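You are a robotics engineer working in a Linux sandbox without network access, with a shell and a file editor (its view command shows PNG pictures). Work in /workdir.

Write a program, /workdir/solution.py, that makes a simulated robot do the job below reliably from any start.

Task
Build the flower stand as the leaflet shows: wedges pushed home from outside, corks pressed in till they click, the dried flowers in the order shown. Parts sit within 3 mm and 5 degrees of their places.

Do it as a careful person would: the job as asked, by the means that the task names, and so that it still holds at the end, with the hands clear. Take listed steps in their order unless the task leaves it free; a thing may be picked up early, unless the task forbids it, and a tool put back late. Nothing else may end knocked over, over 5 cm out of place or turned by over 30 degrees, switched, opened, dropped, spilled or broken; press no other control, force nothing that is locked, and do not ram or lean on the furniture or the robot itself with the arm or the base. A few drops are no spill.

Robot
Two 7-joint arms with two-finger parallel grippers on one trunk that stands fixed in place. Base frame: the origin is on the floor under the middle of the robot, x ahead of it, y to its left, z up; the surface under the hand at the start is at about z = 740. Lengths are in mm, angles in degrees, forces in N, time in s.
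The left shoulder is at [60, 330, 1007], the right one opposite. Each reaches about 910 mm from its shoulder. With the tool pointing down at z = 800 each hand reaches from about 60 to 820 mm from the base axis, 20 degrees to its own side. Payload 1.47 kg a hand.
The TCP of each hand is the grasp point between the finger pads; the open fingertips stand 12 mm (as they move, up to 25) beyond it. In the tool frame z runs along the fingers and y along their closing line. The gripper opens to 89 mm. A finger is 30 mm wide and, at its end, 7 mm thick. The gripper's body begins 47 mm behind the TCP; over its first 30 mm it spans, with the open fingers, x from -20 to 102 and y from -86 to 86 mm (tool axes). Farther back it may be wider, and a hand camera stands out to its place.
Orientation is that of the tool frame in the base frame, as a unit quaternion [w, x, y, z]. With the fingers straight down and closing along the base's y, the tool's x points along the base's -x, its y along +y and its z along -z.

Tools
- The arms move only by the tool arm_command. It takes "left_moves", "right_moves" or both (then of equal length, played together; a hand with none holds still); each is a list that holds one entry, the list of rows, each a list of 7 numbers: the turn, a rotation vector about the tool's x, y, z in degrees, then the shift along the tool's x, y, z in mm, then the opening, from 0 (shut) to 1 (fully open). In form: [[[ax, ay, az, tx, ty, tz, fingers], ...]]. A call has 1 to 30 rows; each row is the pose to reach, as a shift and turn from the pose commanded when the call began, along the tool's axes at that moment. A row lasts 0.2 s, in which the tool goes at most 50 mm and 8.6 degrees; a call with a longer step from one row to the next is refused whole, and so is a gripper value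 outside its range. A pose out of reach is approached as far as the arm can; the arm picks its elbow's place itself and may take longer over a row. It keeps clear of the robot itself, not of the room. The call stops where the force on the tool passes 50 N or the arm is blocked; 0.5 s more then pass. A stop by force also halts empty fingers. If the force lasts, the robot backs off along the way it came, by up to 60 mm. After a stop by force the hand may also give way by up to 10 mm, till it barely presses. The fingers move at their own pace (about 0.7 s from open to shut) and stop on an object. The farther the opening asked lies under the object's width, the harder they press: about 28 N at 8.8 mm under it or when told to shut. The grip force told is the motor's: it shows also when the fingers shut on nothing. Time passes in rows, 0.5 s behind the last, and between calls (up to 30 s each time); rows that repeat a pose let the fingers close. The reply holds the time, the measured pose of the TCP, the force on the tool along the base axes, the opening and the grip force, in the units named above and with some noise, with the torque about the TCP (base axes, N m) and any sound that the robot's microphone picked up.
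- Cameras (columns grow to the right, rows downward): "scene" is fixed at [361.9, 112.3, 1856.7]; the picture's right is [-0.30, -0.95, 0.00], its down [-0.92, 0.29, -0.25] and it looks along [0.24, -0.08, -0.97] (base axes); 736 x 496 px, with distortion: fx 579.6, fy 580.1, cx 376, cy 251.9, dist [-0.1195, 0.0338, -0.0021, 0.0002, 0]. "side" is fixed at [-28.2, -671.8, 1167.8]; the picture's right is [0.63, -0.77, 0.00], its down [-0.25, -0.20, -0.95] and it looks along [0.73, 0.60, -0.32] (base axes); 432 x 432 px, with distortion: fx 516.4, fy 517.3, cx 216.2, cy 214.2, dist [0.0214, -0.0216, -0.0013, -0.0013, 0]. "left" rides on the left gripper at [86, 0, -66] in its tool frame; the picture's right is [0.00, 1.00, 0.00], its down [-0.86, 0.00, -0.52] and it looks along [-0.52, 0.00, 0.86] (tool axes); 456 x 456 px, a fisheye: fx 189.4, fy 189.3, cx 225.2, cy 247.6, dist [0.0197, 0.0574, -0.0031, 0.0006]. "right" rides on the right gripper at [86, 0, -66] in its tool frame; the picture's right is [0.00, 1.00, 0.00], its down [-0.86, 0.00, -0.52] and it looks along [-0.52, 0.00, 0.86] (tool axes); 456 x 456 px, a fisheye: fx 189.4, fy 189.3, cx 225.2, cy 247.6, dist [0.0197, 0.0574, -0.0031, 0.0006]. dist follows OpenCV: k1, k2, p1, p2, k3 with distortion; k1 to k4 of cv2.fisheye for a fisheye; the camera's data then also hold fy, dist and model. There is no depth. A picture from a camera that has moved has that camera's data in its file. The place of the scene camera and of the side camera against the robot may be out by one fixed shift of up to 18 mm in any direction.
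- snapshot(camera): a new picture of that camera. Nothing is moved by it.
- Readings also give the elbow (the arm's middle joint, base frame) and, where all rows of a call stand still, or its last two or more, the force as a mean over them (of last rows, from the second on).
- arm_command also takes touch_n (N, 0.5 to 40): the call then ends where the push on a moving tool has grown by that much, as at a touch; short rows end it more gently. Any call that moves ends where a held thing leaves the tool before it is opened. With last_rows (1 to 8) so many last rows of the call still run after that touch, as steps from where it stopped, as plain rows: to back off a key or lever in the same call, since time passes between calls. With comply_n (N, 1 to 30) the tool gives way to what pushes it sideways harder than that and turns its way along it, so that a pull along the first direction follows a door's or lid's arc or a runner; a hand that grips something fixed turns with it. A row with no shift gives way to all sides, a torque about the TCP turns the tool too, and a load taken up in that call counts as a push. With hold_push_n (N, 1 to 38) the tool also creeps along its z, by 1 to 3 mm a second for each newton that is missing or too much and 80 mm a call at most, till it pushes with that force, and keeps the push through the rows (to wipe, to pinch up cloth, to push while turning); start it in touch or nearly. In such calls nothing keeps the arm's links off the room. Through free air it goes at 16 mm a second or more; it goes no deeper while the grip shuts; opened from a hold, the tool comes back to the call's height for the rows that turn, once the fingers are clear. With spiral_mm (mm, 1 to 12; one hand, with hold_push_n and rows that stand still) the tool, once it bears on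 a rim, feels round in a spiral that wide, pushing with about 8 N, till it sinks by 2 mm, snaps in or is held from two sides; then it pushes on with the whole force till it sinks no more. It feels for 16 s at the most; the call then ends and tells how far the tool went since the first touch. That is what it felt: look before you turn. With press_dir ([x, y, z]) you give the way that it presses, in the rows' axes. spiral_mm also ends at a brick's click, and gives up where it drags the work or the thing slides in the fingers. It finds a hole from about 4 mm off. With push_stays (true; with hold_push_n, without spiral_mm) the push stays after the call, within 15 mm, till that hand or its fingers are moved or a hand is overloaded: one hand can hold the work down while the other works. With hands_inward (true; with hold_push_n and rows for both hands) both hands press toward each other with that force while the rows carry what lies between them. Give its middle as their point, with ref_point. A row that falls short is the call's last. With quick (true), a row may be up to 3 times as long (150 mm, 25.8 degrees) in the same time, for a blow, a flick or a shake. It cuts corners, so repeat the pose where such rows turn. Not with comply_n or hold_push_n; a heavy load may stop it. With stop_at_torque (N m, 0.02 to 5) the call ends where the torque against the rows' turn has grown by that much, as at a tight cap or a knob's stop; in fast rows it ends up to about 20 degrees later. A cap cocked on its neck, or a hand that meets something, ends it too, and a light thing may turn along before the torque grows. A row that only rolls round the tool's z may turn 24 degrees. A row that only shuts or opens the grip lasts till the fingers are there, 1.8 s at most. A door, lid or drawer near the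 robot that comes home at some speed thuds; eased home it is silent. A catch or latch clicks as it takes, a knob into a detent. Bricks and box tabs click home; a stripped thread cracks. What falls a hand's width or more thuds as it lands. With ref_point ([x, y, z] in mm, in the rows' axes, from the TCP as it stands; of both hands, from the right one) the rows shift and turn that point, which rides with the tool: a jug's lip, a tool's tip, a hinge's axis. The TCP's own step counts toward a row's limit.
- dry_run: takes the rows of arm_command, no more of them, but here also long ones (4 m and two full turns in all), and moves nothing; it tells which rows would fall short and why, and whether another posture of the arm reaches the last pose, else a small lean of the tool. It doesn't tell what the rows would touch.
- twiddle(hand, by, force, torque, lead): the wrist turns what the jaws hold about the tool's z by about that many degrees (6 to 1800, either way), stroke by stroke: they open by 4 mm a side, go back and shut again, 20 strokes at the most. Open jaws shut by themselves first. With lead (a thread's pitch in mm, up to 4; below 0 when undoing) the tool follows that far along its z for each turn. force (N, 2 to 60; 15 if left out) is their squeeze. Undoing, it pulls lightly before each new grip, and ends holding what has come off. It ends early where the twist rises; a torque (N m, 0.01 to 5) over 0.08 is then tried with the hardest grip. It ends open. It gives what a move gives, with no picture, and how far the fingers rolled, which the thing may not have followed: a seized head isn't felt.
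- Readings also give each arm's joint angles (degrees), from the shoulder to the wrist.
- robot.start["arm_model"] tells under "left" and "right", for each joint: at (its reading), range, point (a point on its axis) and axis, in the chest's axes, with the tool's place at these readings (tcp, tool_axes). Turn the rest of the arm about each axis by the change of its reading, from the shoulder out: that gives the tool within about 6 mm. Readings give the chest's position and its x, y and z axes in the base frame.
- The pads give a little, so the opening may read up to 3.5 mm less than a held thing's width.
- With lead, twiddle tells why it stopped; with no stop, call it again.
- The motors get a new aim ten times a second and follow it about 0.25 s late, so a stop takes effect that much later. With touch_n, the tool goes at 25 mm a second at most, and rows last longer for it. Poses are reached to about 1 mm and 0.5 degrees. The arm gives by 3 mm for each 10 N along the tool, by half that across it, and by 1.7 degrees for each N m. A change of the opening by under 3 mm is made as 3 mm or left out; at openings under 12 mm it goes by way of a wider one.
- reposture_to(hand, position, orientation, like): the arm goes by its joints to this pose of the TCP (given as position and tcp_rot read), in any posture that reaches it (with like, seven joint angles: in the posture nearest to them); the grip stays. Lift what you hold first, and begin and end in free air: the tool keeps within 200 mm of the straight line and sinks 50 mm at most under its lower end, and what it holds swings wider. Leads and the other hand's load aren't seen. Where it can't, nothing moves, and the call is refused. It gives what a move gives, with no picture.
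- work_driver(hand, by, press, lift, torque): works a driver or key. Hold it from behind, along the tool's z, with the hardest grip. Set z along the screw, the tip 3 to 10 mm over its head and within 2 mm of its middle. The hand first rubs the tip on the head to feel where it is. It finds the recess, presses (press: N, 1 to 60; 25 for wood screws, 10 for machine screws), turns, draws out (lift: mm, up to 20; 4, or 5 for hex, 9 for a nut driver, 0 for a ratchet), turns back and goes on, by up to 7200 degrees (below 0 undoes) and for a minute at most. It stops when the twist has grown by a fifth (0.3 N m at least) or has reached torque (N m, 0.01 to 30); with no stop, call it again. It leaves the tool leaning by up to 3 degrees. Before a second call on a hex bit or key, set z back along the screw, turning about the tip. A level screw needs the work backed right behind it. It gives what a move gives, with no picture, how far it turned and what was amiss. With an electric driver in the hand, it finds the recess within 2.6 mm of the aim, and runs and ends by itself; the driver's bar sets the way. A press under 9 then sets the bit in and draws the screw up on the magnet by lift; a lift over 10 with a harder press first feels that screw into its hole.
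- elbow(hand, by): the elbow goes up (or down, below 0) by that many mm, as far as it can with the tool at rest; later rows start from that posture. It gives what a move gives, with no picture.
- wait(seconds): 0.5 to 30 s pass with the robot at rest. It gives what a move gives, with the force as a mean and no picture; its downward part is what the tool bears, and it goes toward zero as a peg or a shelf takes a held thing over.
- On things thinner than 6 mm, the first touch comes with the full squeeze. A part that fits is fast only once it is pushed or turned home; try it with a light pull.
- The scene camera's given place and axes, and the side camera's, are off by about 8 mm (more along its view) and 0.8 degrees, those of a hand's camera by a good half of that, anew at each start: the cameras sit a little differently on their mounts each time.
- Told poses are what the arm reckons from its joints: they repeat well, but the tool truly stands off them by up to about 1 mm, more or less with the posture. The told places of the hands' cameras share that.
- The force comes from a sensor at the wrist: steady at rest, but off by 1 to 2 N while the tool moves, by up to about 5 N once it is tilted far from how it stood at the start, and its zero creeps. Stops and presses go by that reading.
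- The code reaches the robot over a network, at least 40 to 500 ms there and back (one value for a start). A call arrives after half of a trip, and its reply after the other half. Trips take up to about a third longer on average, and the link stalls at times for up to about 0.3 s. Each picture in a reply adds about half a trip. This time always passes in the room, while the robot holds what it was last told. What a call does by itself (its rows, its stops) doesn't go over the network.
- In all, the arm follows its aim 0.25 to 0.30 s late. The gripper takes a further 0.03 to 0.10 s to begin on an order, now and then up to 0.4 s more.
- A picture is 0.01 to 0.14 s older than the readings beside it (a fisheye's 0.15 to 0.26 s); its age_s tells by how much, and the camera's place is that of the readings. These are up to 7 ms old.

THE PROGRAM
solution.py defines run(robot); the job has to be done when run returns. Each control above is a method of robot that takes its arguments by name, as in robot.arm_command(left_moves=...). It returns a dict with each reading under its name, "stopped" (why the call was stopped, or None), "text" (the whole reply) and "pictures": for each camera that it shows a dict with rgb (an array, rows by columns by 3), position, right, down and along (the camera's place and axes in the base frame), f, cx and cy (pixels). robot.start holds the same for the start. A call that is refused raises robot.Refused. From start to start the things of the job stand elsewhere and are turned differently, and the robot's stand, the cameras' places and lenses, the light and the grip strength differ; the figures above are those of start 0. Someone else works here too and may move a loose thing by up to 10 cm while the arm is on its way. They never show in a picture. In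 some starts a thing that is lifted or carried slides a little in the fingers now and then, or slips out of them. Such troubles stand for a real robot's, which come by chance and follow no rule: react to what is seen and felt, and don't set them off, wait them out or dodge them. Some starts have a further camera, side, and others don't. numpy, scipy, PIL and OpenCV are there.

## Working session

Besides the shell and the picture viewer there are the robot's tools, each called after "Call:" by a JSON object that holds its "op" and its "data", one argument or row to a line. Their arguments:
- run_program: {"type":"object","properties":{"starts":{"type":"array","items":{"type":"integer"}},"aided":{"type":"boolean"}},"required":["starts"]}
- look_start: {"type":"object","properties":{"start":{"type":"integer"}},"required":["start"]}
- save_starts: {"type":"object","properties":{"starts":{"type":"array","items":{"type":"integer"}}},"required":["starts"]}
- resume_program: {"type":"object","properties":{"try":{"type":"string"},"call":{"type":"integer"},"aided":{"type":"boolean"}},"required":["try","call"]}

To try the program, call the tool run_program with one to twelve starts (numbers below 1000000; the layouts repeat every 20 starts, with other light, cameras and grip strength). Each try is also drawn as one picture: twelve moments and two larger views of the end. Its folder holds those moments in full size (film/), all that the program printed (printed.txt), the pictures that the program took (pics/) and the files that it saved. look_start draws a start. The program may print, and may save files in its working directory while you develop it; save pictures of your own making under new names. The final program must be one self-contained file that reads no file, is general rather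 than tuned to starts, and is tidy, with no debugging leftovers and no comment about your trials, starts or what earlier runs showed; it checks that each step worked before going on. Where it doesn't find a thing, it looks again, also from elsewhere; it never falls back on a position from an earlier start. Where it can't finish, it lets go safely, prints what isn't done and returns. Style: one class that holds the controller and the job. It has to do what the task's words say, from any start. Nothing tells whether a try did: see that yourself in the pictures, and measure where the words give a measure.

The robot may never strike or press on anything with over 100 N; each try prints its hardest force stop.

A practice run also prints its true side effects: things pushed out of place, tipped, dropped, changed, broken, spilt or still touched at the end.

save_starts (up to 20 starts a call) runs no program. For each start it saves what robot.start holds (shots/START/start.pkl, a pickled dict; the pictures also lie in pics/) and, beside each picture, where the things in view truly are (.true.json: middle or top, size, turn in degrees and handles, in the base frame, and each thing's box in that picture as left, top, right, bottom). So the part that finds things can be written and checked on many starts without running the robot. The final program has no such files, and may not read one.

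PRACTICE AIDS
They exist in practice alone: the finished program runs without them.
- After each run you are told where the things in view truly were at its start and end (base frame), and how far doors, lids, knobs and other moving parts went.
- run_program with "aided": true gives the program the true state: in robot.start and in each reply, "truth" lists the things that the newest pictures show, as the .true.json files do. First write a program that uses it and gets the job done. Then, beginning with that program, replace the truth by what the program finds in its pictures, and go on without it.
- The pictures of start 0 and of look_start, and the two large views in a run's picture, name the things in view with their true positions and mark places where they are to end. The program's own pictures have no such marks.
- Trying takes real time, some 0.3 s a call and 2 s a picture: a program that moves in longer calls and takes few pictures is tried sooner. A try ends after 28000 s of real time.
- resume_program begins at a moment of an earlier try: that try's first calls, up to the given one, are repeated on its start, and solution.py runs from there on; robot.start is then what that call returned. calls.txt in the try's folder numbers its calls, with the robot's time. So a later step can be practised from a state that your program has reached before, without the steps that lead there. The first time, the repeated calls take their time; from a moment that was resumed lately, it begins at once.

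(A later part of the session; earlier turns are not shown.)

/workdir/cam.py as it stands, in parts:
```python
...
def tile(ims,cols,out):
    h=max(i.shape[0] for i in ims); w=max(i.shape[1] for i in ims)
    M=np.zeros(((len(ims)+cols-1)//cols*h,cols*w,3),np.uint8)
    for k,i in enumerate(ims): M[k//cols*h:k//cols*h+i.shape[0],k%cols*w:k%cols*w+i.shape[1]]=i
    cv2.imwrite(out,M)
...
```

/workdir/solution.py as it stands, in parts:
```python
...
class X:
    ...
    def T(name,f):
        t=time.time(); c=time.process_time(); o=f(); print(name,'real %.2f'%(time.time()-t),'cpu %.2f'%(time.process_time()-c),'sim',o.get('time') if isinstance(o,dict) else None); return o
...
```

View /workdir/tmp/a.png

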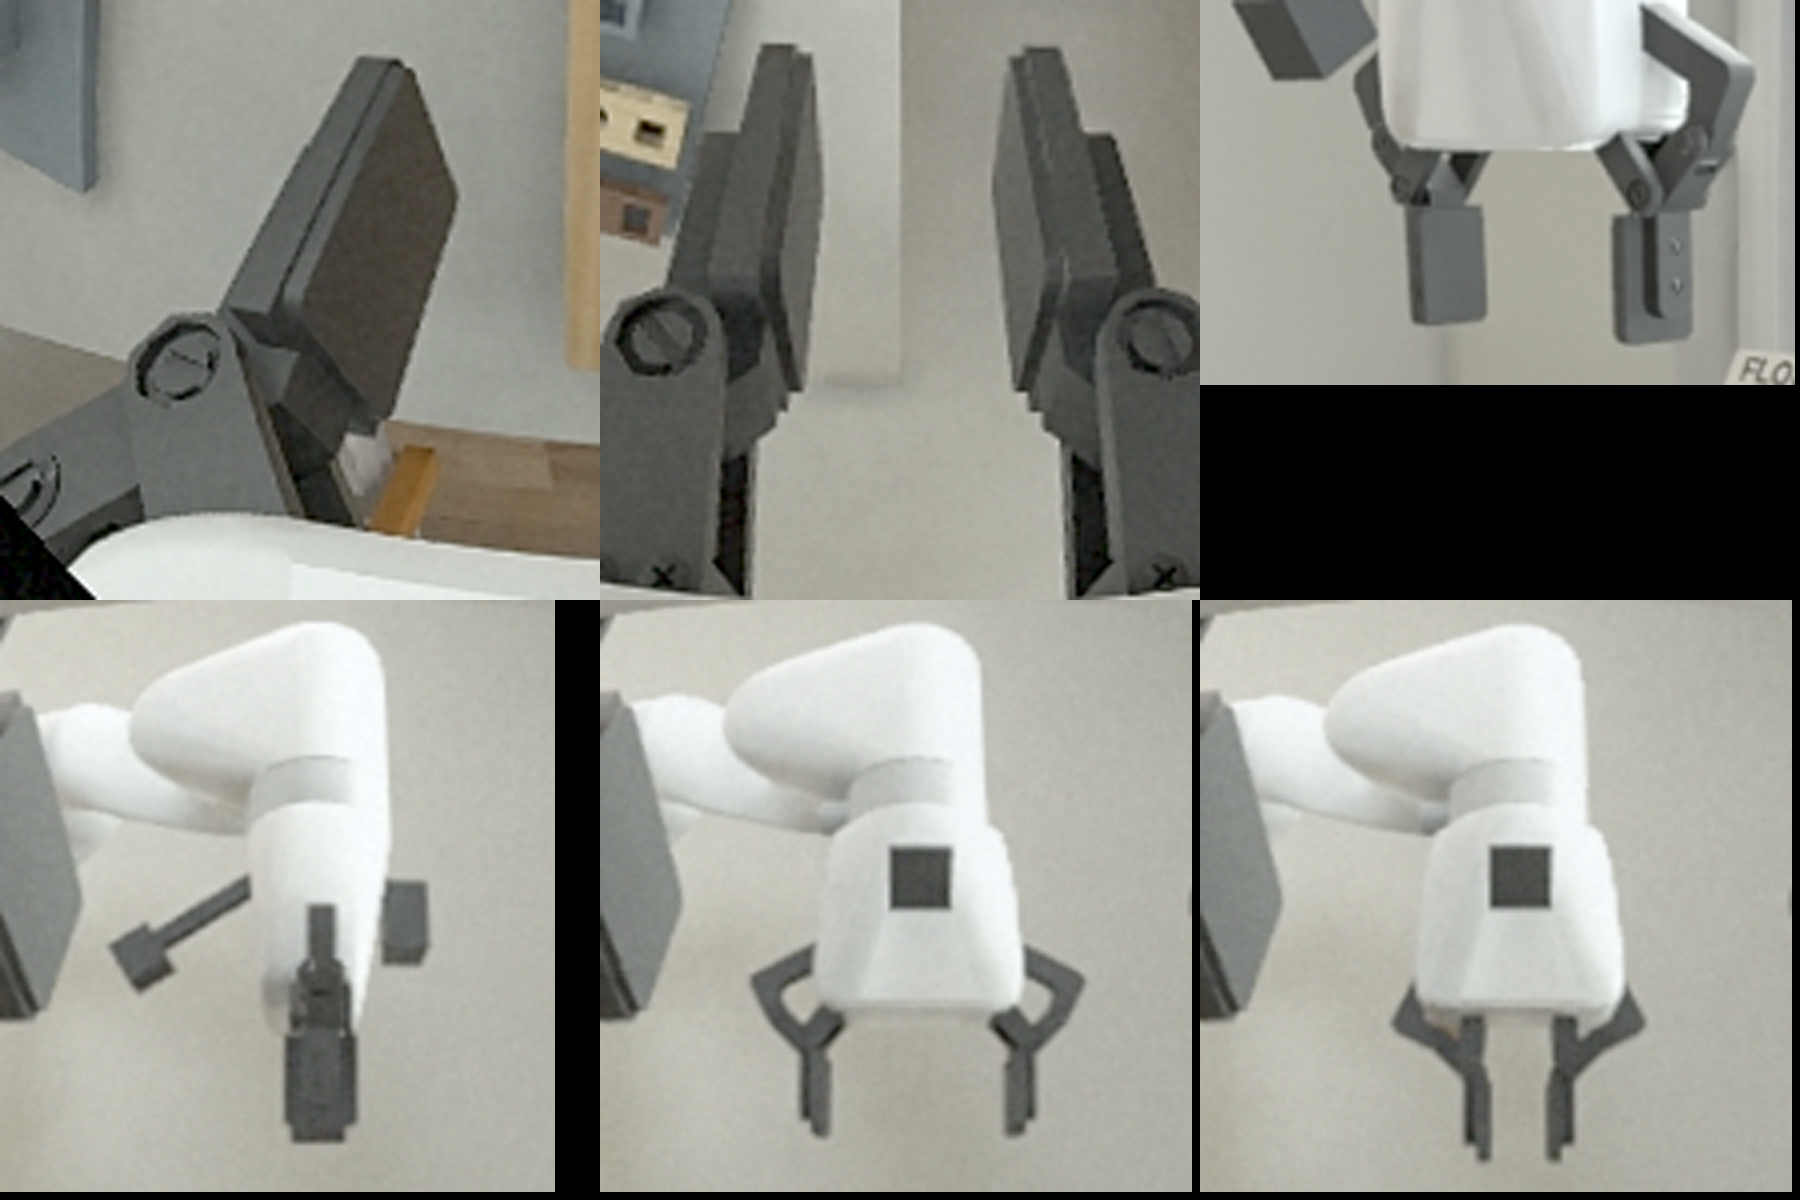

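```bash
mkdir -p /workdir/src; cd /workdir; cat > src/00_head.py <<'E'
"""Builds the flower stand of the leaflet with a two-armed robot.

Lengths are in mm, angles in degrees and forces in N. A pose is a 4x4 matrix in the base frame.
"""
from types import SimpleNamespace as Record

import cv2
import numpy as np
from scipy import ndimage
from scipy.spatial.transform import Rotation

HANDS = ('left', 'right')
X, Y, Z = np.eye(3)


# ---------------------------------------------------------------- geometry

def pose(position=(0, 0, 0), axes=np.eye(3)):
    result = np.eye(4)
    result[:3, :3], result[:3, 3] = axes, position
    return result


def shift(x=0.0, y=0.0, z=0.0):
    return pose((x, y, z))


def turn(axis, degrees):
    return pose(axes=cv2.Rodrigues(np.radians(degrees) * np.asarray(axis, float))[0])


def inverse(a):
    return pose(-a[:3, 3] @ a[:3, :3], a[:3, :3].T)


def carry(a, points):
    return np.asarray(points) @ a[:3, :3].T + a[:3, 3]


def moved(a, by):
    return pose(a[:3, 3] + by, a[:3, :3])


def norm(v):
    return np.sqrt(np.sum(np.square(v), axis=-1))


def unit(v):
    return v / (norm(v)[..., None] + 1e-12)


def turn_between(a, b):
    """The rotation vector, in a's axes, that turns pose a into pose b."""
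    return Rotation.from_matrix(a[:3, :3].T @ b[:3, :3]).as_rotvec(degrees=True)


def blend(a, b, share):
    return moved(a @ turn(turn_between(a, b), share), share * (b - a)[:3, 3])


def heading(v):
    return np.degrees(np.arctan2(v[1], v[0]))


def tool_pose(position, yaw, lean=0.0):
    """Fingers down, the camera looking toward yaw; a lean swings the fingers that way."""
    return moved(turn(Z, yaw) @ turn(Y, 180 - lean), position)

E
cat > src/30_arm.py <<'E'
    # ------------------------------------------------------------ kinematics

    def read_arm(self, hand):
        start = self.robot.start
        model = start['arm_model'][hand]
        chest = pose(start['chest position'], np.array(start['chest axes']).T)
        axes = unit(np.array(model['axis']) @ chest[:3, :3].T)
        return Record(at=np.array(model['at']), range=np.array(model['range']), axes=axes,
                      skew=np.cross(np.eye(3), axes[:, None]), points=carry(chest, model['point']),
                      tool=self.tool(hand))

    def forward(self, hand, joints):
        """Tool axes, TCP, joint axes and joint points for each row of joint angles."""
        arm = self.arms[hand]
        change = np.radians(joints - arm.at)[..., None, None]
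        turns = np.eye(3) + np.sin(change) * arm.skew + (1 - np.cos(change)) * (arm.skew @ arm.skew)
        frame, offset = np.tile(np.eye(3), (len(joints), 1, 1)), np.zeros((len(joints), 3))
        axes, points = [], []
        for k in range(7):
            axes.append(frame @ arm.axes[k])
            points.append(frame @ arm.points[k] + offset)
            frame = frame @ turns[:, k]
            offset = points[k] - frame @ arm.points[k]
        return (frame @ arm.tool[:3, :3], frame @ arm.tool[:3, 3] + offset,
                np.stack(axes, 1), np.stack(points, 1))

    @staticmethod
    def strain(joints):
        """How awkward postures are, and the slope of that by joint."""
        beyond = joints - np.clip(joints, EASY_JOINTS[0], EASY_JOINTS[1])
        return ((joints ** 2) @ JOINT_WEIGHTS + (beyond ** 2).sum(-1) / 200,
                2 * joints * JOINT_WEIGHTS + beyond / 100)

    def upright_posture(self, hand, poses):
        """A first guess at the joints: elbow up, arm in one plane, the last joint turned to suit."""
        arm = self.arms[hand]
        wrist = poses[:, :3, 3] - 240 * poses[:, :3, 2] - arm.points[0]
        joints = np.tile([0.0, 20, 0, 95, 0, 70, 0], (len(poses), 1))
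        joints[:, 0] = heading(wrist.T) * arm.axes[0, 2]
        frame, _, axes, _ = self.forward(hand, joints)
        rest = frame.transpose(0, 2, 1) @ poses[:, :3, :3]
        roll = np.degrees(np.arctan2(rest[:, 1, 0] - rest[:, 0, 1], rest[:, 0, 0] + rest[:, 1, 1]))
        joints[:, 6] = roll * np.sum(axes[:, 6] * frame[:, :, 2], -1)
        return joints

    def postures(self, hand, poses, like=None):
        """Joint angles for each pose, and their strain: infinite where the pose is out of reach."""
        poses = np.asarray(poses)
        joints = self.upright_posture(hand, poses) if like is None else np.zeros((len(poses), 7)) + like
        for step in range(22):
            frame, tcp, axes, points = self.forward(hand, joints)
            twist = Rotation.from_matrix(poses[:, :3, :3] @ frame.transpose(0, 2, 1)).as_rotvec()
            error = np.concatenate([(poses[:, :3, 3] - tcp) / 300, twist], 1)
            columns = np.concatenate([np.cross(axes, tcp[:, None] - points) / 300, axes], 2)
            rows = columns.transpose(0, 2, 1)
            drift = np.zeros_like(joints)
            if like is None and step < 16:
                drift = np.clip(-self.strain(joints)[1], -0.25, 0.25)
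            wanted = error[..., None] - rows @ drift[..., None]
            change = drift + (columns @ np.linalg.solve(rows @ columns + 4e-4 * np.eye(6), wanted))[..., 0]
            change /= np.maximum(1, np.abs(change).max(1, keepdims=True) / 0.45)
            joints = np.clip(joints + np.degrees(change), JOINT_LIMITS[0], JOINT_LIMITS[1])
            if like is not None and norm(error).max() < 1e-3:
                break
        return joints, np.where(norm(error) < 4e-3, self.strain(joints)[0], np.inf)

E
cat > exp_kin.py <<'E'
JOINT_LIMITS = np.array([[-170, -110, -170, 24, -170, -85, -169], [170, 110, 170, 168, 170, 170, 169]])
EASY_JOINTS = np.array([[-120, -60, -70, 42, -95, 10, -150], [120, 75, 70, 150, 95, 130, 150]])
JOINT_WEIGHTS = np.array([0, 0, 1.2, 0, 0.5, 0, 0.02]) * 1e-4

class B:
    def __init__(self, robot):
        self.robot=robot; self.state=robot.start
        self.arms={h:self.read_arm(h) for h in HANDS}
    def tool(self,hand):
        return pose(self.state[hand+'_position'],Rotation.from_quat(self.state[hand+'_tcp_rot'],scalar_first=True).as_matrix())
E
cat src/00_head.py exp_kin.py src/30_arm.py > tmp/kin.py; cat > tmp/t.py <<'E'
import sys; sys.path.insert(0,'tmp')
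from kin import *
import pickle,time
b=B(Record(start=pickle.load(open('shots/0/start.pkl','rb'))))
S=pickle.load(open('runs/003_start0/shots.pkl','rb'))
errs=[]
for c,p,o in S:
    b.state=o; T=b.tool(c); f,t,_,pts=b.forward(c,np.array([o[c+'_joint angles']]))
    errs.append(norm(t[0]-T[:3,3]))
print(np.round(errs,1))
for lean in (0,20,45,-30):
  for h in ('right',):
    for yaw in (0,45,90,180,270):
        P=[tool_pose((x,y,860),yaw,lean) for x,y in [(450,-200),(450,-480),(600,0),(700,-100),(750,-350),(620,100),(780,-100)]]
        t=time.time(); q,s=b.postures(h,P); 
        print(lean,h,yaw,np.round(s,1),np.round(q[2]))
P=[tool_pose((600,0,860),y,20) for y in range(300)]
t=time.time(); q,s=b.postures(h,P); print(time.time()-t, np.isinf(s).sum())
E
python3 tmp/t.py
```

```text
[0.9 0.7 0.7 0.8 1.2 0.6 0.8 0.5 0.7 1.1 0.8 0.3 0.4 0.7 1.1 0.5 0.5 0.5
 0.4 0.4 0.1 0.6 0.8 0.3 0.3 0.1 0.7 0.1 0.3]
0 right 0 [0.7 0.4 0.  0.2 1.7 0.  inf] [  31.   38.    0.   82.   -0.   61. -149.]
0 right 45 [0.1 0.  0.5 0.1 0.  1.3 inf] [ 45.  39. -19.  82.  13.  62. 159.]
0 right 90 [ 0.  0.  0.  0.  0.  0. inf] [ 31.  38.  -0.  82.   0.  61. 121.]
0 right 180 [ 0.  0.  0.  0.  0.  0. inf] [31. 38. -0. 82.  0. 61. 31.]
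0 right 270 [ 0.  0.  0.  0.  0.  0. inf] [ 31.  38.   0.  82.  -0.  61. -59.]
20 right 0 [0.2 0.1 0.1 0.1 0.7 0.  0.1] [  39.   28.   -6.  104.  -15.   33. -134.]
20 right 45 [0.1 0.1 0.1 0.1 0.  0.4 0. ] [ 37.  27.  -7. 107.  16.  28. 153.]
20 right 90 [0.1 0.  0.  0.  0.  0.  inf] [ 21.  32.   7.  95.  20.  46. 103.]
20 right 180 [0.  0.  0.1 inf inf inf inf] [27. 62.  3. 38.  7. 98. 28.]
20 right 270 [0.  0.1 0.  0.3 0.  inf inf] [ 39.  50.  -3.  60. -13.  82. -50.]
45 right 0 [5.1 3.4 0.4 1.1 2.3 0.2 0.3] [ 62.  28. -32. 114. -69.  12. -78.]
45 right 45 [1.4 0.2 3.2 0.4 0.2 1.7 0.2] [ -6.  32.  43. 123.  29. -14. 128.]
45 right 90 [0.2 0.1 0.2 0.1 0.2 0.2 0.7] [  5.  32.  18. 102.  52.  42.  71.]
45 right 180 [ 0.  0. inf inf inf inf inf] [   6.  107. -149.   24.  -48.  170. -169.]
45 right 270 [0.1 0.2 inf inf 0.1 inf inf] [ 12. 110. -45.  24.   3. 170. -57.]
-30 right 0 [1.1 0.9 inf inf inf inf inf] [  51.  110.    4.   24.   -5.  170. -168.]
-30 right 45 [0.6 0.1 inf inf inf inf inf] [ 29. 110.   3.  24.  -1. 170. 168.]
-30 right 90 [0.1 0.1 0.1 inf 0.1 inf inf] [ 42.  61.  -6.  42. -18.  96. 130.]
-30 right 180 [0.5 0.3 0.1 0.  0.  0.1 0. ] [ 46.  26. -14. 111. -30.  22.  61.]
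-30 right 270 [0.1 0.1 0.1 0.1 0.1 0.1 inf] [ 14.  31.  12.  99.  32.  42. -89.]
0.046912193298339844 46
```

```bash
cd /workdir; cat > exp_survey.py <<'E'
    def call(self,name,**kw):
        import time
        t=time.time(); t0=self.state['time']
        self.state=getattr(self.robot,name)(**kw)
        print(name,'dt %.1f real %.1f'%(self.state['time']-t0,time.time()-t),self.state['stopped'])
        return self.state
    def err(self,h):
        T=self.tool(h); print('   ',h,'err',np.round((T-self.aim[h])[:3,3],1),np.round(turn_between(self.aim[h],T),2),self.state[h+'_joint angles'],self.state[h+'_wrist_force'])
    def rows(self,h,goal,n,still,g=1.):
        a=self.aim[h]; out=[]
        for k in list(range(1,n+1))+[n]*still:
            p=blend(a,goal,k/n); out.append([float(v) for v in np.r_[turn_between(a,p),(inverse(a)@p)[:3,3],g]])
        self.aim[h]=goal
        return [out]
    def jump(self,h,goal):
        q,s=self.postures(h,[goal]); x=Rotation.from_matrix(goal[:3,:3]).as_quat(scalar_first=True)
        print('plan',np.round(q[0],1),s, 'maxdq',np.abs(q[0]-self.state[h+'_joint angles']).max().round(), 'dist',norm((goal-self.aim[h])[:3,3]).round())
        self.call('reposture_to',hand=h,position=goal[:3,3].tolist(),orientation=x.tolist(),like=q[0].tolist()); self.aim[h]=goal; self.err(h)
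    def snap(self,c):
        o=self.robot.snapshot(camera=c); self.shots.append((c,o['pictures'][c],{k:v for k,v in self.state.items() if k!='pictures'}))
        if c in HANDS: print('      cam',np.round(carry(inverse(self.tool(c)),o['pictures'][c]['position']),2))

def run(robot):
    import pickle
    b=B(robot); b.shots=[]; b.aim={h:b.tool(h) for h in HANDS}
    tr=robot.start['truth']; tr=tr['things'] if isinstance(tr,dict) and 'things' in tr else tr
    if isinstance(tr,dict): tr=[t for v in tr.values() for t in (v['things'] if isinstance(v,dict) else v)]
    get=lambda n:np.array([t for t in tr if t['name']==n][0]['centre'])
    cr=get('slate sign')+[95,0,0]; cl=get('pale rail')*0.6+get('stand plinth')*0.4
    cl[1]=max(cl[1],cr[1]+440)
    def view(c,dx,dy):
        yaw=heading([-dx,-dy]); T=tool_pose((0,0,0),yaw,6)
        cam=np.array([min(c[0],610)+dx,c[1]+dy,1015]); return moved(T,cam-carry(T,[86,0,-66]))
    pat=[(-140,-150),(90,-140),(90,140),(-140,150)]
    for k,(dx,dy) in enumerate(pat):
        g={'left':view(cl,dx,dy),'right':view(cr,dx,dy)}
        if k==0:
            for h in ('right','left'): b.jump(h,g[h])
        else:
            n=int(max(np.ceil(norm(turn_between(b.aim[h],g[h]))/22) for h in HANDS))
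            b.call('arm_command',left_moves=b.rows('left',g['left'],n,3),right_moves=b.rows('right',g['right'],n,3),quick=True)
            for h in HANDS: b.err(h)
        for h in HANDS: b.snap(h)
    b.call('wait',seconds=0.5)
    for h in HANDS: b.err(h)
    b.snap('left')
    pickle.dump((b.shots,tr,robot.start),open('shots.pkl','wb'))
    for d,still in (((0,0,0),1),((0.5,0,0),0),((0.5,0,0),2),((0,-1,0),0),((0,0,-10),0),((0,0,0),1)):
        b.call('arm_command',left_moves=b.rows('left',moved(b.aim['left'],d),1,still)); b.err('left')
E
cat src/00_head.py exp_kin.py src/30_arm.py exp_survey.py > solution.py; python3 -c "import solution"
```

```text
(no output)
```

Call:
{"op": "run_program", "data": {
  "starts": [0,1,3,5,7,9,12,14,15,16,17,18],
  "aided": true
}}

```text
start 0: the program ran to its end; ended at 23 s after 21 calls; force stops 0; side effects: none; picture: runs/005_start0/film.png
truly, at the start (base frame, mm): stand plinth middle [575.0, 46.0, 751.0], turned 174.0 degrees; slate sign middle [500.0, -270.0, 763.0], turned -90.0 degrees; stepped post middle [601.0, 281.0, 802.0], turned -136.0 degrees; stepped post middle [739.0, 157.0, 794.0], turned -156.0 degrees; dark rail middle [669.0, 417.0, 761.0], turned -19.0 degrees; pale rail middle [641.0, 337.0, 761.0], turned -19.0 degrees; wedge middle [500.0, -188.0, 758.0], turned 90.0 degrees; wedge middle [457.0, -296.0, 750.0], turned 78.0 degrees; glass tube middle [779.0, -112.0, 752.0], turned 127.0 degrees; glass tube middle [458.0, -356.0, 786.0], turned 140.0 degrees; glass tube middle [529.0, -336.0, 794.0], turned 39.0 degrees; glass tube middle [530.0, -444.0, 753.0], turned 178.0 degrees; lavender stem middle [702.0, -296.0, 830.0], turned -90.0 degrees; billy button stem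 middle [701.0, -184.0, 819.0], turned -90.0 degrees; globe amaranth stem middle [701.0, -352.0, 820.0], turned -90.0 degrees; bunny tail stem middle [702.0, -240.0, 826.0], turned -90.0 degrees
truly, at the end (base frame, mm): stand plinth middle [575.0, 46.0, 751.0], turned 174.0 degrees; slate sign middle [500.0, -270.0, 763.0], turned -90.0 degrees; stepped post middle [601.0, 281.0, 802.0], turned -136.0 degrees; stepped post middle [739.0, 157.0, 794.0], turned -156.0 degrees; dark rail middle [669.0, 417.0, 761.0], turned -19.0 degrees; pale rail middle [641.0, 337.0, 761.0], turned -19.0 degrees; wedge middle [500.0, -188.0, 758.0], turned 90.0 degrees; wedge middle [457.0, -296.0, 750.0], turned 78.0 degrees; glass tube middle [779.0, -112.0, 752.0], turned 127.0 degrees; glass tube middle [458.0, -356.0, 786.0], turned 140.0 degrees; glass tube middle [529.0, -336.0, 794.0], turned 39.0 degrees; glass tube middle [530.0, -444.0, 753.0], turned 178.0 degrees; lavender stem middle [702.0, -296.0, 830.0], turned -90.0 degrees; billy button stem middle [701.0, -184.0, 819.0], turned -90.0 degrees; globe amaranth stem middle [701.0, -352.0, 820.0], turned -90.0 degrees; bunny tail stem middle [702.0, -240.0, 826.0], turned -90.0 degrees
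0.1] [-0.15  0.05  0.27] [3.4, -4.1, -8.1, 123.9, 5.0, 56.6, 126.0] [-0.4, -0.3, 0.0]
plan [  25.7    6.8   -1.4  110.8   -6.3   60.7 -105.7] [0.02456638] maxdq 34.0 dist 242.0
reposture_to dt 1.6 real 6.6 None
    left err [ 0.5  0.  -0.7] [0.04 0.14 0.  ] [24.9, 6.9, -0.7, 110.8, -6.3, 60.6, -105.8] [0.0, -0.1, -0.1]
      cam [ 85.53  -0.29 -66.27]
      cam [ 87.26  -0.35 -65.57]
arm_command dt 2.4 real 7.0 None
    left err [-0.3 -0.  -0.4] [-0.    0.26  0.02] [23.9, 34.0, -9.3, 70.9, 1.4, 79.8, -41.7] [0.0, 0.0, -0.2]
    right err [ 0.1  0.2 -0.4] [ 0.14 -0.21  0.17] [0.3, 23.7, -3.2, 86.6, 6.7, 73.4, 52.6] [0.3, 0.4, 0.2]
      cam [ 86.78  -0.86 -66.72]
      cam [ 87.32   0.65 -65.94]
arm_command dt 2.8 real 8.3 None
    left err [ 0.3 -0.2  0. ] [-0.08 -0.06  0.19] [24.2, 29.7, -29.2, 81.3, 19.5, 76.5, 49.7] [0.2, 0.0, 0.1]
    right err [-0.   0.6 -0.1] [ 0.15  0.21 -0.08] [2.3, 27.9, 15.0, 81.0, -11.1, 76.6, -38.4] [0.3, -0.1, 0.1]
      cam [ 86.65   0.62 -67.12]
      cam [ 85.24   0.28 -65.24]
arm_command dt 2.4 real 5.7 None
    left err [-0.2 -0.2  0.1] [-0.17 -0.17  0.26] [41.1, -2.4, -39.1, 121.7, 3.2, 55.8, 133.0] [0.1, 0.0, -0.1]
    right err [ 0.2  0.4 -0.2] [ 0.01 -0.01 -0.01] [-5.3, 0.8, 25.0, 118.2, -6.8, 58.8, -109.9] [0.1, -0.2, -0.1]
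      cam [ 85.83   0.65 -66.71]
      cam [ 85.53  -1.06 -65.81]
wait dt 1.5 real 3.2 None
    left err [-0.1 -0.3  0.1] [-0.17 -0.17  0.26] [41.1, -2.4, -39.1, 121.7, 3.3, 55.8, 133.0] [0.2, 0.1, -0.2]
    right err [ 0.3  0.3 -0.2] [ 0.01 -0.01 -0.01] [-5.3, 0.8, 25.0, 118.2, -6.8, 58.8, -109.9] [0.1, -0.3, -0.2]
      cam [ 85.83   0.65 -66.71]
arm_command dt 1.2 real 2.9 None
    left err [-0.1 -0.3  0.1] [-0.17 -0.17  0.26] [41.1, -2.4, -39.1, 121.7, 3.3, 55.8, 133.0] [0.1, 0.0, 0.1]
arm_command dt 1.1 real 3.5 None
    left err [-0.6 -0.3  0.1] [-0.17 -0.17  0.26] [41.1, -2.4, -39.1, 121.7, 3.3, 55.8, 133.0] [0.2, 0.0, 0.0]
arm_command dt 1.2 real 3.6 None
    left err [-0.5 -0.4  0.1] [-0.17 -0.17  0.26] [41.1, -2.1, -39.1, 121.5, 3.4, 55.8, 132.9] [0.2, 0.1, 0.1]
arm_command dt 0.9 real 2.5 None
    left err [-0.5  0.6  0.1] [-0.17 -0.17  0.26] [41.1, -2.1, -39.1, 121.5, 3.4, 55.8, 132.9] [0.2, 0.1, 0.3]
arm_command dt 0.9 real 3.4 None
    left err [-0.1  0.6 -0.1] [-0.17 -0.17  0.26] [40.9, -1.3, -39.1, 122.5, 4.2, 54.2, 132.3] [0.1, 0.1, -0.2]
arm_command dt 1.1 real 3.3 None
    left err [-0.2  0.5  0.1] [-0.17 -0.17  0.26] [41.0, -1.3, -39.1, 122.5, 4.1, 54.2, 132.3] [0.1, 0.0, 0.0]

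start 1: the program ran to its end; ended at 24 s after 21 calls; force stops 0; side effects: none; picture: runs/005_start1/film.png
truly, at the start (base frame, mm): stand plinth middle [657.0, 78.0, 751.0], turned 172.0 degrees; slate sign middle [500.0, -220.0, 763.0], turned -90.0 degrees; stepped post middle [520.0, 154.0, 748.0], turned -27.0 degrees; stepped post middle [578.0, 268.0, 802.0], turned 123.0 degrees; dark rail middle [560.0, 451.0, 761.0], turned 7.0 degrees; pale rail middle [569.0, 367.0, 761.0], turned 7.0 degrees; wedge middle [594.0, -178.0, 758.0], turned -75.0 degrees; wedge middle [630.0, -357.0, 750.0], turned 36.0 degrees; glass tube middle [657.0, -85.0, 786.0], turned -173.0 degrees; glass tube middle [555.0, -409.0, 752.0], turned 177.0 degrees; glass tube middle [635.0, -248.0, 794.0], turned -90.0 degrees; glass tube middle [458.0, -177.0, 786.0], turned 74.0 degrees; lavender stem middle [701.0, -247.0, 830.0], turned -90.0 degrees; billy button stem middle [701.0, -135.0, 819.0], turned -90.0 degrees; globe amaranth stem middle [701.0, -303.0, 820.0], turned -90.0 degrees; bunny tail stem middle [701.0, -191.0, 826.0], turned -90.0 degrees
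truly, at the end (base frame, mm): stand plinth middle [657.0, 78.0, 751.0], turned 172.0 degrees; slate sign middle [500.0, -220.0, 763.0], turned -90.0 degrees; stepped post middle [520.0, 154.0, 748.0], turned -27.0 degrees; stepped post middle [578.0, 268.0, 802.0], turned 123.0 degrees; dark rail middle [560.0, 451.0, 761.0], turned 7.0 degrees; pale rail middle [569.0, 367.0, 761.0], turned 7.0 degrees; wedge middle [594.0, -178.0, 758.0], turned -75.0 degrees; wedge middle [630.0, -357.0, 750.0], turned 36.0 degrees; glass tube middle [657.0, -85.0, 786.0], turned -173.0 degrees; glass tube middle [555.0, -409.0, 752.0], turned 177.0 degrees; glass tube middle [635.0, -248.0, 794.0], turned -90.0 degrees; glass tube middle [458.0, -177.0, 786.0], turned 74.0 degrees; lavender stem middle [701.0, -247.0, 830.0], turned -90.0 degrees; billy button stem middle [701.0, -135.0, 819.0], turned -90.0 degrees; globe amaranth stem middle [701.0, -303.0, 820.0], turned -90.0 degrees; bunny tail stem middle [701.0, -191.0, 826.0], turned -90.0 degrees
 -0.1 ] [1.3, -4.6, 0.4, 124.7, 5.1, 55.6, 131.8] [-0.1, 0.1, 0.2]
plan [  22.6    3.4   -1.4  115.    -6.4   59.4 -108.6] [0.02585026] maxdq 39.0 dist 213.0
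reposture_to dt 1.9 real 6.6 None
    left err [-0.1  0.5  0.4] [-0.01 -0.01  0.01] [28.0, 3.5, -6.9, 114.9, -6.0, 59.5, -109.0] [-0.1, -0.4, 0.1]
      cam [ 87.58  -0.5  -66.43]
      cam [ 87.01   1.72 -65.34]
arm_command dt 3.3 real 7.5 None
    left err [-0.2 -0.2  0.1] [-0.06 -0.1   0.18] [22.4, 30.9, -10.2, 75.8, 1.1, 78.2, -44.3] [-0.1, -0.2, -0.2]
    right err [-0.5  0.1  0. ] [ 0.03  0.1  -0.18] [-0.5, 23.5, 4.1, 87.0, 3.8, 72.4, 59.1] [-0.1, -0.1, 0.2]
      cam [ 87.04   0.43 -66.63]
      cam [ 85.62   0.81 -65.25]
arm_command dt 3.6 real 8.1 None
    left err [-0.   0.2  0.2] [ 0.13 -0.2   0.17] [22.4, 28.7, -30.2, 82.9, 19.3, 76.6, 46.7] [-0.3, 0.0, 0.0]
    right err [-0.   0.2 -0.2] [ 0.22 -0.15 -0.09] [3.0, 32.3, 21.6, 75.3, -15.0, 79.8, -32.0] [0.1, 0.2, 0.1]
      cam [ 85.5    0.82 -66.73]
      cam [ 86.07  -1.4  -65.69]
arm_command dt 3.2 real 7.3 None
    left err [-0.1 -0.  -0.3] [-0.18 -0.17  0.  ] [38.4, -3.7, -40.0, 122.8, 2.5, 55.9, 130.1] [-0.1, -0.1, 0.0]
    right err [-0.2 -0.4 -0.1] [-0.08 -0.22 -0.  ] [-11.2, 5.2, 37.4, 114.1, -10.4, 60.3, -101.9] [-0.1, 0.1, 0.1]
      cam [ 85.59  -0.93 -66.99]
      cam [ 87.63  -0.47 -65.67]
wait dt 2.3 real 3.4 None
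    left err [ 0.   0.1 -0.3] [-0.18 -0.17  0.  ] [38.4, -3.7, -40.0, 122.8, 2.5, 55.9, 130.0] [0.0, -0.1, -0.1]
    right err [-0.1 -0.3  0. ] [-0.08 -0.22 -0.  ] [-11.2, 5.2, 37.4, 114.1, -10.4, 60.3, -101.9] [0.0, 0.0, 0.3]
      cam [ 85.58  -1.07 -66.99]
arm_command dt 1.7 real 3.3 None
    left err [ 0.  -0.  -0.3] [-0.18 -0.17  0.  ] [38.4, -3.7, -40.0, 122.8, 2.5, 55.9, 130.0] [-0.1, -0.1, -0.1]
arm_command dt 1.1 real 2.5 None
    left err [-0.5 -0.  -0.3] [-0.18 -0.17  0.  ] [38.4, -3.7, -40.0, 122.8, 2.5, 55.9, 130.0] [0.1, 0.1, -0.2]
arm_command dt 1.5 real 4.0 None
    left err [-0.4  0.8 -0.1] [-0.18 -0.17  0.  ] [38.3, -3.5, -40.1, 122.6, 2.6, 55.9, 129.8] [-0.1, -0.1, 0.0]
arm_command dt 1.0 real 2.5 None
    left err [-0.3  0.1 -0.1] [-0.18 -0.17  0.  ] [38.4, -3.5, -40.0, 122.6, 2.6, 55.9, 130.0] [0.0, 0.0, -0.1]
arm_command dt 1.1 real 2.7 None
    left err [-0.2  0.4  0.6] [-0.18 -0.17  0.  ] [38.3, -2.7, -40.0, 123.5, 3.3, 54.5, 129.4] [0.1, -0.1, 0.1]
arm_command dt 1.2 real 3.9 None
    left err [-0.5 -0.   0.2] [-0.18 -0.17  0.  ] [38.3, -2.8, -40.0, 123.6, 3.3, 54.4, 129.5] [-0.1, 0.1, 0.0]

start 3: the program ran to its end; ended at 31 s after 21 calls; force stops 0; side effects: none; picture: runs/005_start3/film.png
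truly, at the start (base frame, mm): stand plinth middle [622.0, -47.0, 751.0], turned -3.0 degrees; slate sign middle [500.0, -370.0, 763.0], turned -90.0 degrees; stepped post middle [628.0, 161.0, 802.0], turned 160.0 degrees; stepped post middle [528.0, 67.0, 794.0], turned 131.0 degrees; dark rail middle [581.0, 312.0, 761.0], turned 7.0 degrees; pale rail middle [592.0, 228.0, 761.0], turned 7.0 degrees; wedge middle [453.0, -269.0, 745.0], turned 59.0 degrees; wedge middle [466.0, -316.0, 757.0], turned 162.0 degrees; glass tube middle [698.0, -237.0, 786.0], turned -180.0 degrees; glass tube middle [521.0, -288.0, 794.0], turned 121.0 degrees; glass tube middle [535.0, -348.0, 794.0], turned 146.0 degrees; glass tube middle [660.0, -489.0, 794.0], turned 26.0 degrees; lavender stem middle [701.0, -397.0, 830.0], turned -90.0 degrees; billy button stem middle [701.0, -285.0, 819.0], turned -90.0 degrees; globe amaranth stem middle [701.0, -453.0, 820.0], turned -90.0 degrees; bunny tail stem middle [701.0, -341.0, 826.0], turned -90.0 degrees
truly, at the end (base frame, mm): stand plinth middle [622.0, -47.0, 751.0], turned -3.0 degrees; slate sign middle [500.0, -370.0, 763.0], turned -90.0 degrees; stepped post middle [628.0, 161.0, 802.0], turned 160.0 degrees; stepped post middle [528.0, 67.0, 794.0], turned 131.0 degrees; dark rail middle [581.0, 312.0, 761.0], turned 7.0 degrees; pale rail middle [592.0, 228.0, 761.0], turned 7.0 degrees; wedge middle [453.0, -269.0, 745.0], turned 59.0 degrees; wedge middle [466.0, -316.0, 757.0], turned 162.0 degrees; glass tube middle [698.0, -237.0, 786.0], turned -180.0 degrees; glass tube middle [521.0, -288.0, 794.0], turned 121.0 degrees; glass tube middle [535.0, -348.0, 794.0], turned 146.0 degrees; glass tube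 middle [660.0, -489.0, 794.0], turned 26.0 degrees; lavender stem middle [701.0, -397.0, 830.0], turned -90.0 degrees; billy button stem middle [701.0, -285.0, 819.0], turned -90.0 degrees; globe amaranth stem middle [701.0, -453.0, 820.0], turned -90.0 degrees; bunny tail stem middle [701.0, -341.0, 826.0], turned -90.0 degrees
8  0.9] [-0.12 -0.05  0.01] [-14.6, -0.4, -2.9, 119.5, 6.3, 58.6, 112.4] [-0.2, 0.1, 0.0]
plan [ 35.8  15.4  -1.5  99.3  -6.1  64.6 -96. ] [0.02058134] maxdq 44.0 dist 181.0
reposture_to dt 2.1 real 6.6 None
    left err [ 0.4  0.  -0.2] [-0.32  0.11 -0.13] [34.7, 15.7, -0.3, 98.8, -6.4, 65.0, -95.8] [0.0, 0.1, 0.0]
      cam [ 86.54  -0.12 -66.64]
      cam [ 87.41   0.69 -65.61]
arm_command dt 5.1 real 11.7 None
    left err [-0.5 -0.2  0. ] [-0.12 -0.2   0.08] [31.7, 44.7, -10.5, 53.4, 4.1, 87.7, -33.8] [0.0, -0.1, -0.1]
    right err [-0.2 -0.2 -0.3] [-0.05  0.15  0.18] [-17.7, 26.3, 7.8, 82.8, 0.8, 75.1, 46.7] [0.0, -0.1, 0.1]
      cam [ 87.16  -0.28 -66.71]
      cam [ 86.03   0.36 -65.4 ]
arm_command dt 4.6 real 10.0 None
    left err [ 0.2 -0.4  0.2] [ 0.13 -0.2   0.07] [34.1, 31.9, -30.5, 78.6, 21.7, 77.1, 58.7] [0.0, 0.0, 0.1]
    right err [-0.4  0.1  0.4] [ 0.05  0.15 -0.08] [-15.7, 25.6, 25.3, 86.1, -15.7, 74.9, -45.0] [0.1, 0.0, -0.1]
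      cam [ 86.16   0.68 -66.6 ]
      cam [ 85.75  -0.57 -65.38]
arm_command dt 4.2 real 8.1 None
    left err [-0.5  0.2  0.1] [-0.19 -0.17 -0.1 ] [56.2, -0.7, -41.9, 120.4, 3.3, 54.9, 145.7] [0.1, 0.0, 0.1]
    right err [-0.1 -0.1  0.1] [-0.14 -0.07 -0.1 ] [-26.1, -4.6, 32.8, 123.8, -2.8, 56.4, -125.0] [0.0, 0.1, -0.2]
      cam [ 85.03   0.32 -66.53]
      cam [ 87.11  -1.   -65.68]
wait dt 3.1 real 4.3 None
    left err [-0.1  0.1  0.1] [-0.19 -0.17 -0.1 ] [56.2, -0.6, -41.9, 120.3, 3.4, 54.9, 145.6] [0.1, 0.2, 0.2]
    right err [-0.2 -0.2  0.1] [-0.14 -0.07 -0.1 ] [-26.1, -4.6, 32.8, 123.8, -2.8, 56.4, -125.0] [0.0, 0.1, -0.4]
      cam [ 85.38   0.09 -66.57]
arm_command dt 2.3 real 5.7 None
    left err [-0.1  0.1  0.1] [-0.19 -0.17 -0.1 ] [56.2, -0.6, -41.9, 120.3, 3.4, 54.9, 145.6] [0.2, 0.2, 0.2]
arm_command dt 1.3 real 3.9 None
    left err [-0.6  0.1  0.1] [-0.19 -0.17 -0.1 ] [56.2, -0.6, -41.9, 120.3, 3.4, 54.9, 145.6] [0.1, 0.0, 0.2]
arm_command dt 1.7 real 5.4 None
    left err [0.2 0.2 0.1] [-0.19 -0.17 -0.1 ] [56.2, -0.2, -41.9, 120.0, 3.7, 55.0, 145.3] [0.0, 0.1, 0.1]
arm_command dt 1.4 real 5.4 None
    left err [-0.6  0.2  0.3] [-0.19 -0.17 -0.1 ] [56.2, -0.4, -41.8, 120.1, 3.6, 54.9, 145.6] [-0.1, 0.1, 0.0]
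arm_command dt 1.3 real 3.8 None
    left err [-0.3  0.4 -0.1] [-0.09 -0.22 -0.21] [56.0, 0.5, -41.8, 121.0, 4.4, 53.4, 144.9] [0.0, 0.0, 0.2]
arm_command dt 1.6 real 5.3 None
    left err [-0.4  0.4 -0.1] [-0.19 -0.17 -0.1 ] [56.0, 0.5, -41.8, 121.1, 4.4, 53.3, 144.9] [0.0, 0.0, 0.2]

start 5: the program ran to its end; ended at 25 s after 21 calls; force stops 0; side effects: none; picture: runs/005_start5/film.png
truly, at the start (base frame, mm): stand plinth middle [567.0, 72.0, 751.0], turned 30.0 degrees; slate sign middle [500.0, -220.0, 763.0], turned -90.0 degrees; stepped post middle [551.0, 257.0, 802.0], turned 118.0 degrees; stepped post middle [667.0, 313.0, 802.0], turned -10.0 degrees; dark rail middle [641.0, 462.0, 761.0], turned 11.0 degrees; pale rail middle [658.0, 379.0, 761.0], turned 11.0 degrees; wedge middle [747.0, -160.0, 750.0], turned 138.0 degrees; wedge middle [591.0, -359.0, 743.0], turned -21.0 degrees; glass tube middle [679.0, -409.0, 753.0], turned 180.0 degrees; glass tube middle [736.0, -408.0, 753.0], turned -176.0 degrees; glass tube middle [729.0, -87.0, 786.0], turned -4.0 degrees; glass tube middle [635.0, -304.0, 794.0], turned -90.0 degrees; lavender stem middle [701.0, -246.0, 830.0], turned -90.0 degrees; billy button stem middle [701.0, -134.0, 819.0], turned -90.0 degrees; globe amaranth stem middle [701.0, -302.0, 820.0], turned -90.0 degrees; bunny tail stem middle [701.0, -190.0, 826.0], turned -90.0 degrees
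truly, at the end (base frame, mm): stand plinth middle [567.0, 72.0, 751.0], turned 30.0 degrees; slate sign middle [500.0, -220.0, 763.0], turned -90.0 degrees; stepped post middle [551.0, 257.0, 802.0], turned 118.0 degrees; stepped post middle [667.0, 313.0, 802.0], turned -10.0 degrees; dark rail middle [641.0, 462.0, 761.0], turned 11.0 degrees; pale rail middle [658.0, 379.0, 761.0], turned 11.0 degrees; wedge middle [747.0, -160.0, 750.0], turned 138.0 degrees; wedge middle [591.0, -359.0, 743.0], turned -21.0 degrees; glass tube middle [679.0, -409.0, 753.0], turned 180.0 degrees; glass tube middle [736.0, -408.0, 753.0], turned -176.0 degrees; glass tube middle [729.0, -87.0, 786.0], turned -4.0 degrees; glass tube middle [635.0, -304.0, 794.0], turned -90.0 degrees; lavender stem middle [701.0, -246.0, 830.0], turned -90.0 degrees; billy button stem middle [701.0, -134.0, 819.0], turned -90.0 degrees; globe amaranth stem middle [701.0, -302.0, 820.0], turned -90.0 degrees; bunny tail stem middle [701.0, -190.0, 826.0], turned -90.0 degrees
.1  0.04 0.11] [9.5, -4.4, -7.6, 124.5, 4.2, 55.8, 132.7] [0.0, 0.1, -0.1]
plan [  21.9    4.2   -1.4  114.1   -6.3   59.5 -109.4] [0.02614924] maxdq 32.0 dist 218.0
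reposture_to dt 1.5 real 6.3 None
    left err [0.6 0.2 0.1] [ 0.14 -0.07 -0.  ] [27.5, 4.2, -7.2, 114.1, -5.9, 59.4, -109.8] [0.1, -0.3, -0.1]
      cam [ 86.46  -0.77 -66.41]
      cam [ 87.91   0.29 -65.71]
arm_command dt 2.7 real 7.3 None
    left err [-0.2 -0.5 -0.1] [-0.05  0.15  0.18] [20.5, 31.8, -8.5, 74.4, 0.4, 78.4, -44.4] [-0.1, -0.1, -0.2]
    right err [-0.  -0.  -0.4] [ 0.04 -0.16  0.07] [5.5, 23.7, -3.5, 86.7, 7.1, 72.9, 57.4] [-0.1, 0.0, 0.0]
      cam [ 87.56  -0.73 -66.56]
      cam [ 86.69   1.87 -65.48]
arm_command dt 3.1 real 8.8 None
    left err [-0.   0.6  0.2] [ 0.11  0.05 -0.08] [20.5, 29.6, -28.7, 81.2, 18.8, 77.0, 46.9] [0.0, -0.1, -0.2]
    right err [-0.4  0.  -0.2] [ 0.   -0.   -0.18] [7.8, 31.2, 14.7, 75.9, -11.3, 78.8, -34.0] [-0.1, 0.1, 0.1]
      cam [ 86.22   1.04 -66.9 ]
      cam [ 85.23  -0.24 -65.17]
arm_command dt 2.7 real 6.2 None
    left err [-0.4 -0.2 -0.1] [-0.12 -0.07  0.26] [36.3, -2.2, -38.7, 121.5, 3.8, 56.2, 128.3] [0.0, 0.1, -0.2]
    right err [ 0.1 -0.1 -0.1] [ 0.23 -0.1   0.13] [-0.5, 4.9, 26.5, 113.7, -9.3, 60.6, -102.6] [0.3, 0.0, 0.1]
      cam [ 85.43   0.41 -66.7 ]
      cam [ 86.72  -1.7  -65.68]
wait dt 1.8 real 3.4 None
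    left err [-0.3 -0.3  0. ] [-0.12 -0.07  0.26] [36.3, -2.2, -38.7, 121.5, 3.8, 56.2, 128.3] [-0.2, 0.2, -0.2]
    right err [ 0.  -0.  -0.1] [ 0.23 -0.1   0.13] [-0.5, 4.9, 26.5, 113.7, -9.3, 60.6, -102.6] [0.2, 0.2, 0.1]
      cam [ 85.53   0.47 -66.51]
arm_command dt 1.4 real 3.1 None
    left err [-0.3 -0.3  0. ] [-0.12 -0.07  0.26] [36.3, -2.2, -38.7, 121.5, 3.8, 56.2, 128.3] [-0.1, 0.0, -0.1]
arm_command dt 1.0 real 3.3 None
    left err [-0.3  0.8  0.1] [-0.12 -0.07  0.26] [36.2, -2.0, -38.8, 121.3, 4.0, 56.3, 128.1] [0.0, 0.1, -0.2]
arm_command dt 1.3 real 3.7 None
    left err [-0.8  0.5  0. ] [-0.12 -0.07  0.26] [36.2, -2.1, -38.8, 121.4, 3.9, 56.2, 128.1] [0.1, 0.0, -0.2]
arm_command dt 0.9 real 2.6 None
    left err [-0.2 -0.1 -0.2] [-0.12 -0.07  0.26] [36.3, -2.0, -38.7, 121.3, 4.0, 56.2, 128.2] [-0.1, 0.1, -0.1]
arm_command dt 0.9 real 3.5 None
    left err [-0.2 -0.2  0. ] [-0.12 -0.07  0.26] [36.1, -1.1, -38.7, 122.2, 4.8, 54.7, 127.6] [-0.1, 0.1, -0.1]
arm_command dt 1.2 real 3.7 None
    left err [-0.1 -0.3  0.2] [-0.12 -0.07  0.26] [36.1, -1.2, -38.7, 122.2, 4.7, 54.7, 127.6] [-0.1, 0.0, -0.2]

start 7: the program ran to its end; ended at 24 s after 21 calls; force stops 0; side effects: none; picture: runs/005_start7/film.png
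truly, at the start (base frame, mm): stand plinth middle [678.0, 122.0, 751.0], turned 38.0 degrees; slate sign middle [493.0, -167.0, 763.0], turned -86.0 degrees; stepped post middle [596.0, 316.0, 802.0], turned 9.0 degrees; stepped post middle [813.0, 334.0, 748.0], turned 14.0 degrees; dark rail middle [608.0, 490.0, 761.0], turned -3.0 degrees; pale rail middle [604.0, 406.0, 761.0], turned -3.0 degrees; wedge middle [516.0, -141.0, 758.0], turned 83.0 degrees; wedge middle [522.0, -286.0, 758.0], turned 81.0 degrees; glass tube middle [598.0, -230.0, 794.0], turned -81.0 degrees; glass tube middle [493.0, 17.0, 753.0], turned -1.0 degrees; glass tube middle [745.0, -220.0, 786.0], turned 142.0 degrees; glass tube middle [461.0, -95.0, 794.0], turned 166.0 degrees; lavender stem middle [696.0, -181.0, 830.0], turned -86.0 degrees; billy button stem middle [688.0, -69.0, 819.0], turned -86.0 degrees; globe amaranth stem middle [699.0, -237.0, 820.0], turned -86.0 degrees; bunny tail stem middle [692.0, -125.0, 826.0], turned -86.0 degrees
truly, at the end (base frame, mm): stand plinth middle [678.0, 122.0, 751.0], turned 38.0 degrees; slate sign middle [493.0, -167.0, 763.0], turned -86.0 degrees; stepped post middle [596.0, 316.0, 802.0], turned 9.0 degrees; stepped post middle [813.0, 334.0, 748.0], turned 14.0 degrees; dark rail middle [608.0, 490.0, 761.0], turned -3.0 degrees; pale rail middle [604.0, 406.0, 761.0], turned -3.0 degrees; wedge middle [516.0, -141.0, 758.0], turned 83.0 degrees; wedge middle [522.0, -286.0, 758.0], turned 81.0 degrees; glass tube middle [598.0, -230.0, 794.0], turned -81.0 degrees; glass tube middle [493.0, 17.0, 753.0], turned -1.0 degrees; glass tube middle [745.0, -220.0, 786.0], turned 142.0 degrees; glass tube middle [461.0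, -95.0, 794.0], turned 166.0 degrees; lavender stem middle [696.0, -181.0, 830.0], turned -86.0 degrees; billy button stem middle [688.0, -69.0, 819.0], turned -86.0 degrees; globe amaranth stem middle [699.0, -237.0, 820.0], turned -86.0 degrees; bunny tail stem middle [692.0, -125.0, 826.0], turned -86.0 degrees
 [-0.01  0.25 -0.25] [15.2, -4.9, -6.4, 125.0, 3.7, 55.3, 139.6] [-0.1, 0.1, 0.2]
plan [  17.7    2.1   -1.3  116.8   -6.2   58.6 -113.5] [0.02787094] maxdq 36.0 dist 260.0
reposture_to dt 2.4 real 7.2 None
    left err [ 0.  -0.3  0. ] [ 0.14 -0.07 -0.  ] [24.1, 1.9, -7.8, 117.0, -6.0, 58.3, -113.6] [-0.1, 0.1, 0.0]
      cam [ 87.36   0.39 -66.91]
      cam [ 86.     1.3  -65.05]
arm_command dt 3.1 real 7.5 None
    left err [-0.4  0.1  0.5] [0.2  0.14 0.06] [21.8, 29.9, -14.4, 78.0, 2.6, 76.7, -49.0] [0.1, -0.2, -0.1]
    right err [-0.6 -0.1  0.2] [ 0.14 -0.21  0.07] [10.2, 23.1, -2.9, 87.6, 7.1, 72.0, 62.5] [0.0, -0.1, 0.0]
      cam [ 86.71   1.   -66.7 ]
      cam [ 85.07  -0.2  -65.19]
arm_command dt 2.6 real 8.0 None
    left err [0.1 0.1 0.1] [0.12 0.05 0.07] [20.5, 31.1, -33.8, 80.5, 21.5, 78.1, 41.7] [0.0, -0.1, -0.3]
    right err [-0.5 -0.2  0. ] [ 0.11  0.05 -0.08] [12.7, 34.2, 15.2, 71.2, -11.6, 80.9, -29.2] [-0.3, -0.2, 0.2]
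      cam [ 85.44  -0.46 -66.51]
      cam [ 87.43  -1.18 -65.51]
arm_command dt 2.3 real 6.3 None
    left err [ 0.  -0.3  0. ] [-0.12 -0.07  0.26] [40.0, -1.5, -47.0, 120.6, 4.5, 56.8, 123.3] [-0.2, -0.4, -0.2]
    right err [-0.3 -0.2 -0.1] [-0.08 -0.22 -0.  ] [3.9, 8.7, 28.6, 109.4, -11.7, 62.2, -95.3] [-0.2, 0.2, 0.0]
      cam [ 86.46  -0.84 -66.61]
      cam [ 87.97   0.65 -65.51]
wait dt 1.4 real 3.3 None
    left err [ 0.  -0.3 -0.1] [-0.12 -0.06  0.36] [40.0, -1.5, -47.0, 120.6, 4.5, 56.8, 123.3] [0.1, -0.2, -0.1]
    right err [-0.2 -0.3  0. ] [ 0.04 -0.26  0.14] [3.9, 8.7, 28.6, 109.4, -11.7, 62.2, -95.3] [0.0, -0.3, 0.4]
      cam [ 86.45  -1.   -66.71]
arm_command dt 1.1 real 3.2 None
    left err [ 0.  -0.3 -0.1] [-0.12 -0.06  0.36] [40.0, -1.5, -47.0, 120.6, 4.5, 56.8, 123.3] [0.1, -0.1, -0.1]
arm_command dt 0.9 real 2.4 None
    left err [0.4 0.4 0.2] [-0.12 -0.07  0.26] [39.9, -1.2, -47.1, 120.4, 4.7, 56.8, 123.1] [-0.2, 0.0, -0.2]
arm_command dt 1.2 real 3.6 None
    left err [0.  0.3 0.2] [-0.12 -0.06  0.36] [39.9, -1.3, -47.1, 120.4, 4.7, 56.8, 123.1] [-0.1, -0.2, -0.2]
arm_command dt 0.8 real 2.7 None
    left err [ 0.4  0.3 -0.1] [-0.01 -0.11  0.36] [40.0, -1.1, -47.0, 120.3, 4.9, 56.9, 123.1] [0.3, 0.0, -0.2]
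arm_command dt 0.8 real 3.3 None
    left err [ 0.1  0.6 -0.1] [-0.1   0.04 -0.15] [39.7, -0.3, -47.0, 121.3, 5.6, 55.3, 122.9] [-0.1, 0.0, -0.1]
arm_command dt 1.1 real 2.8 None
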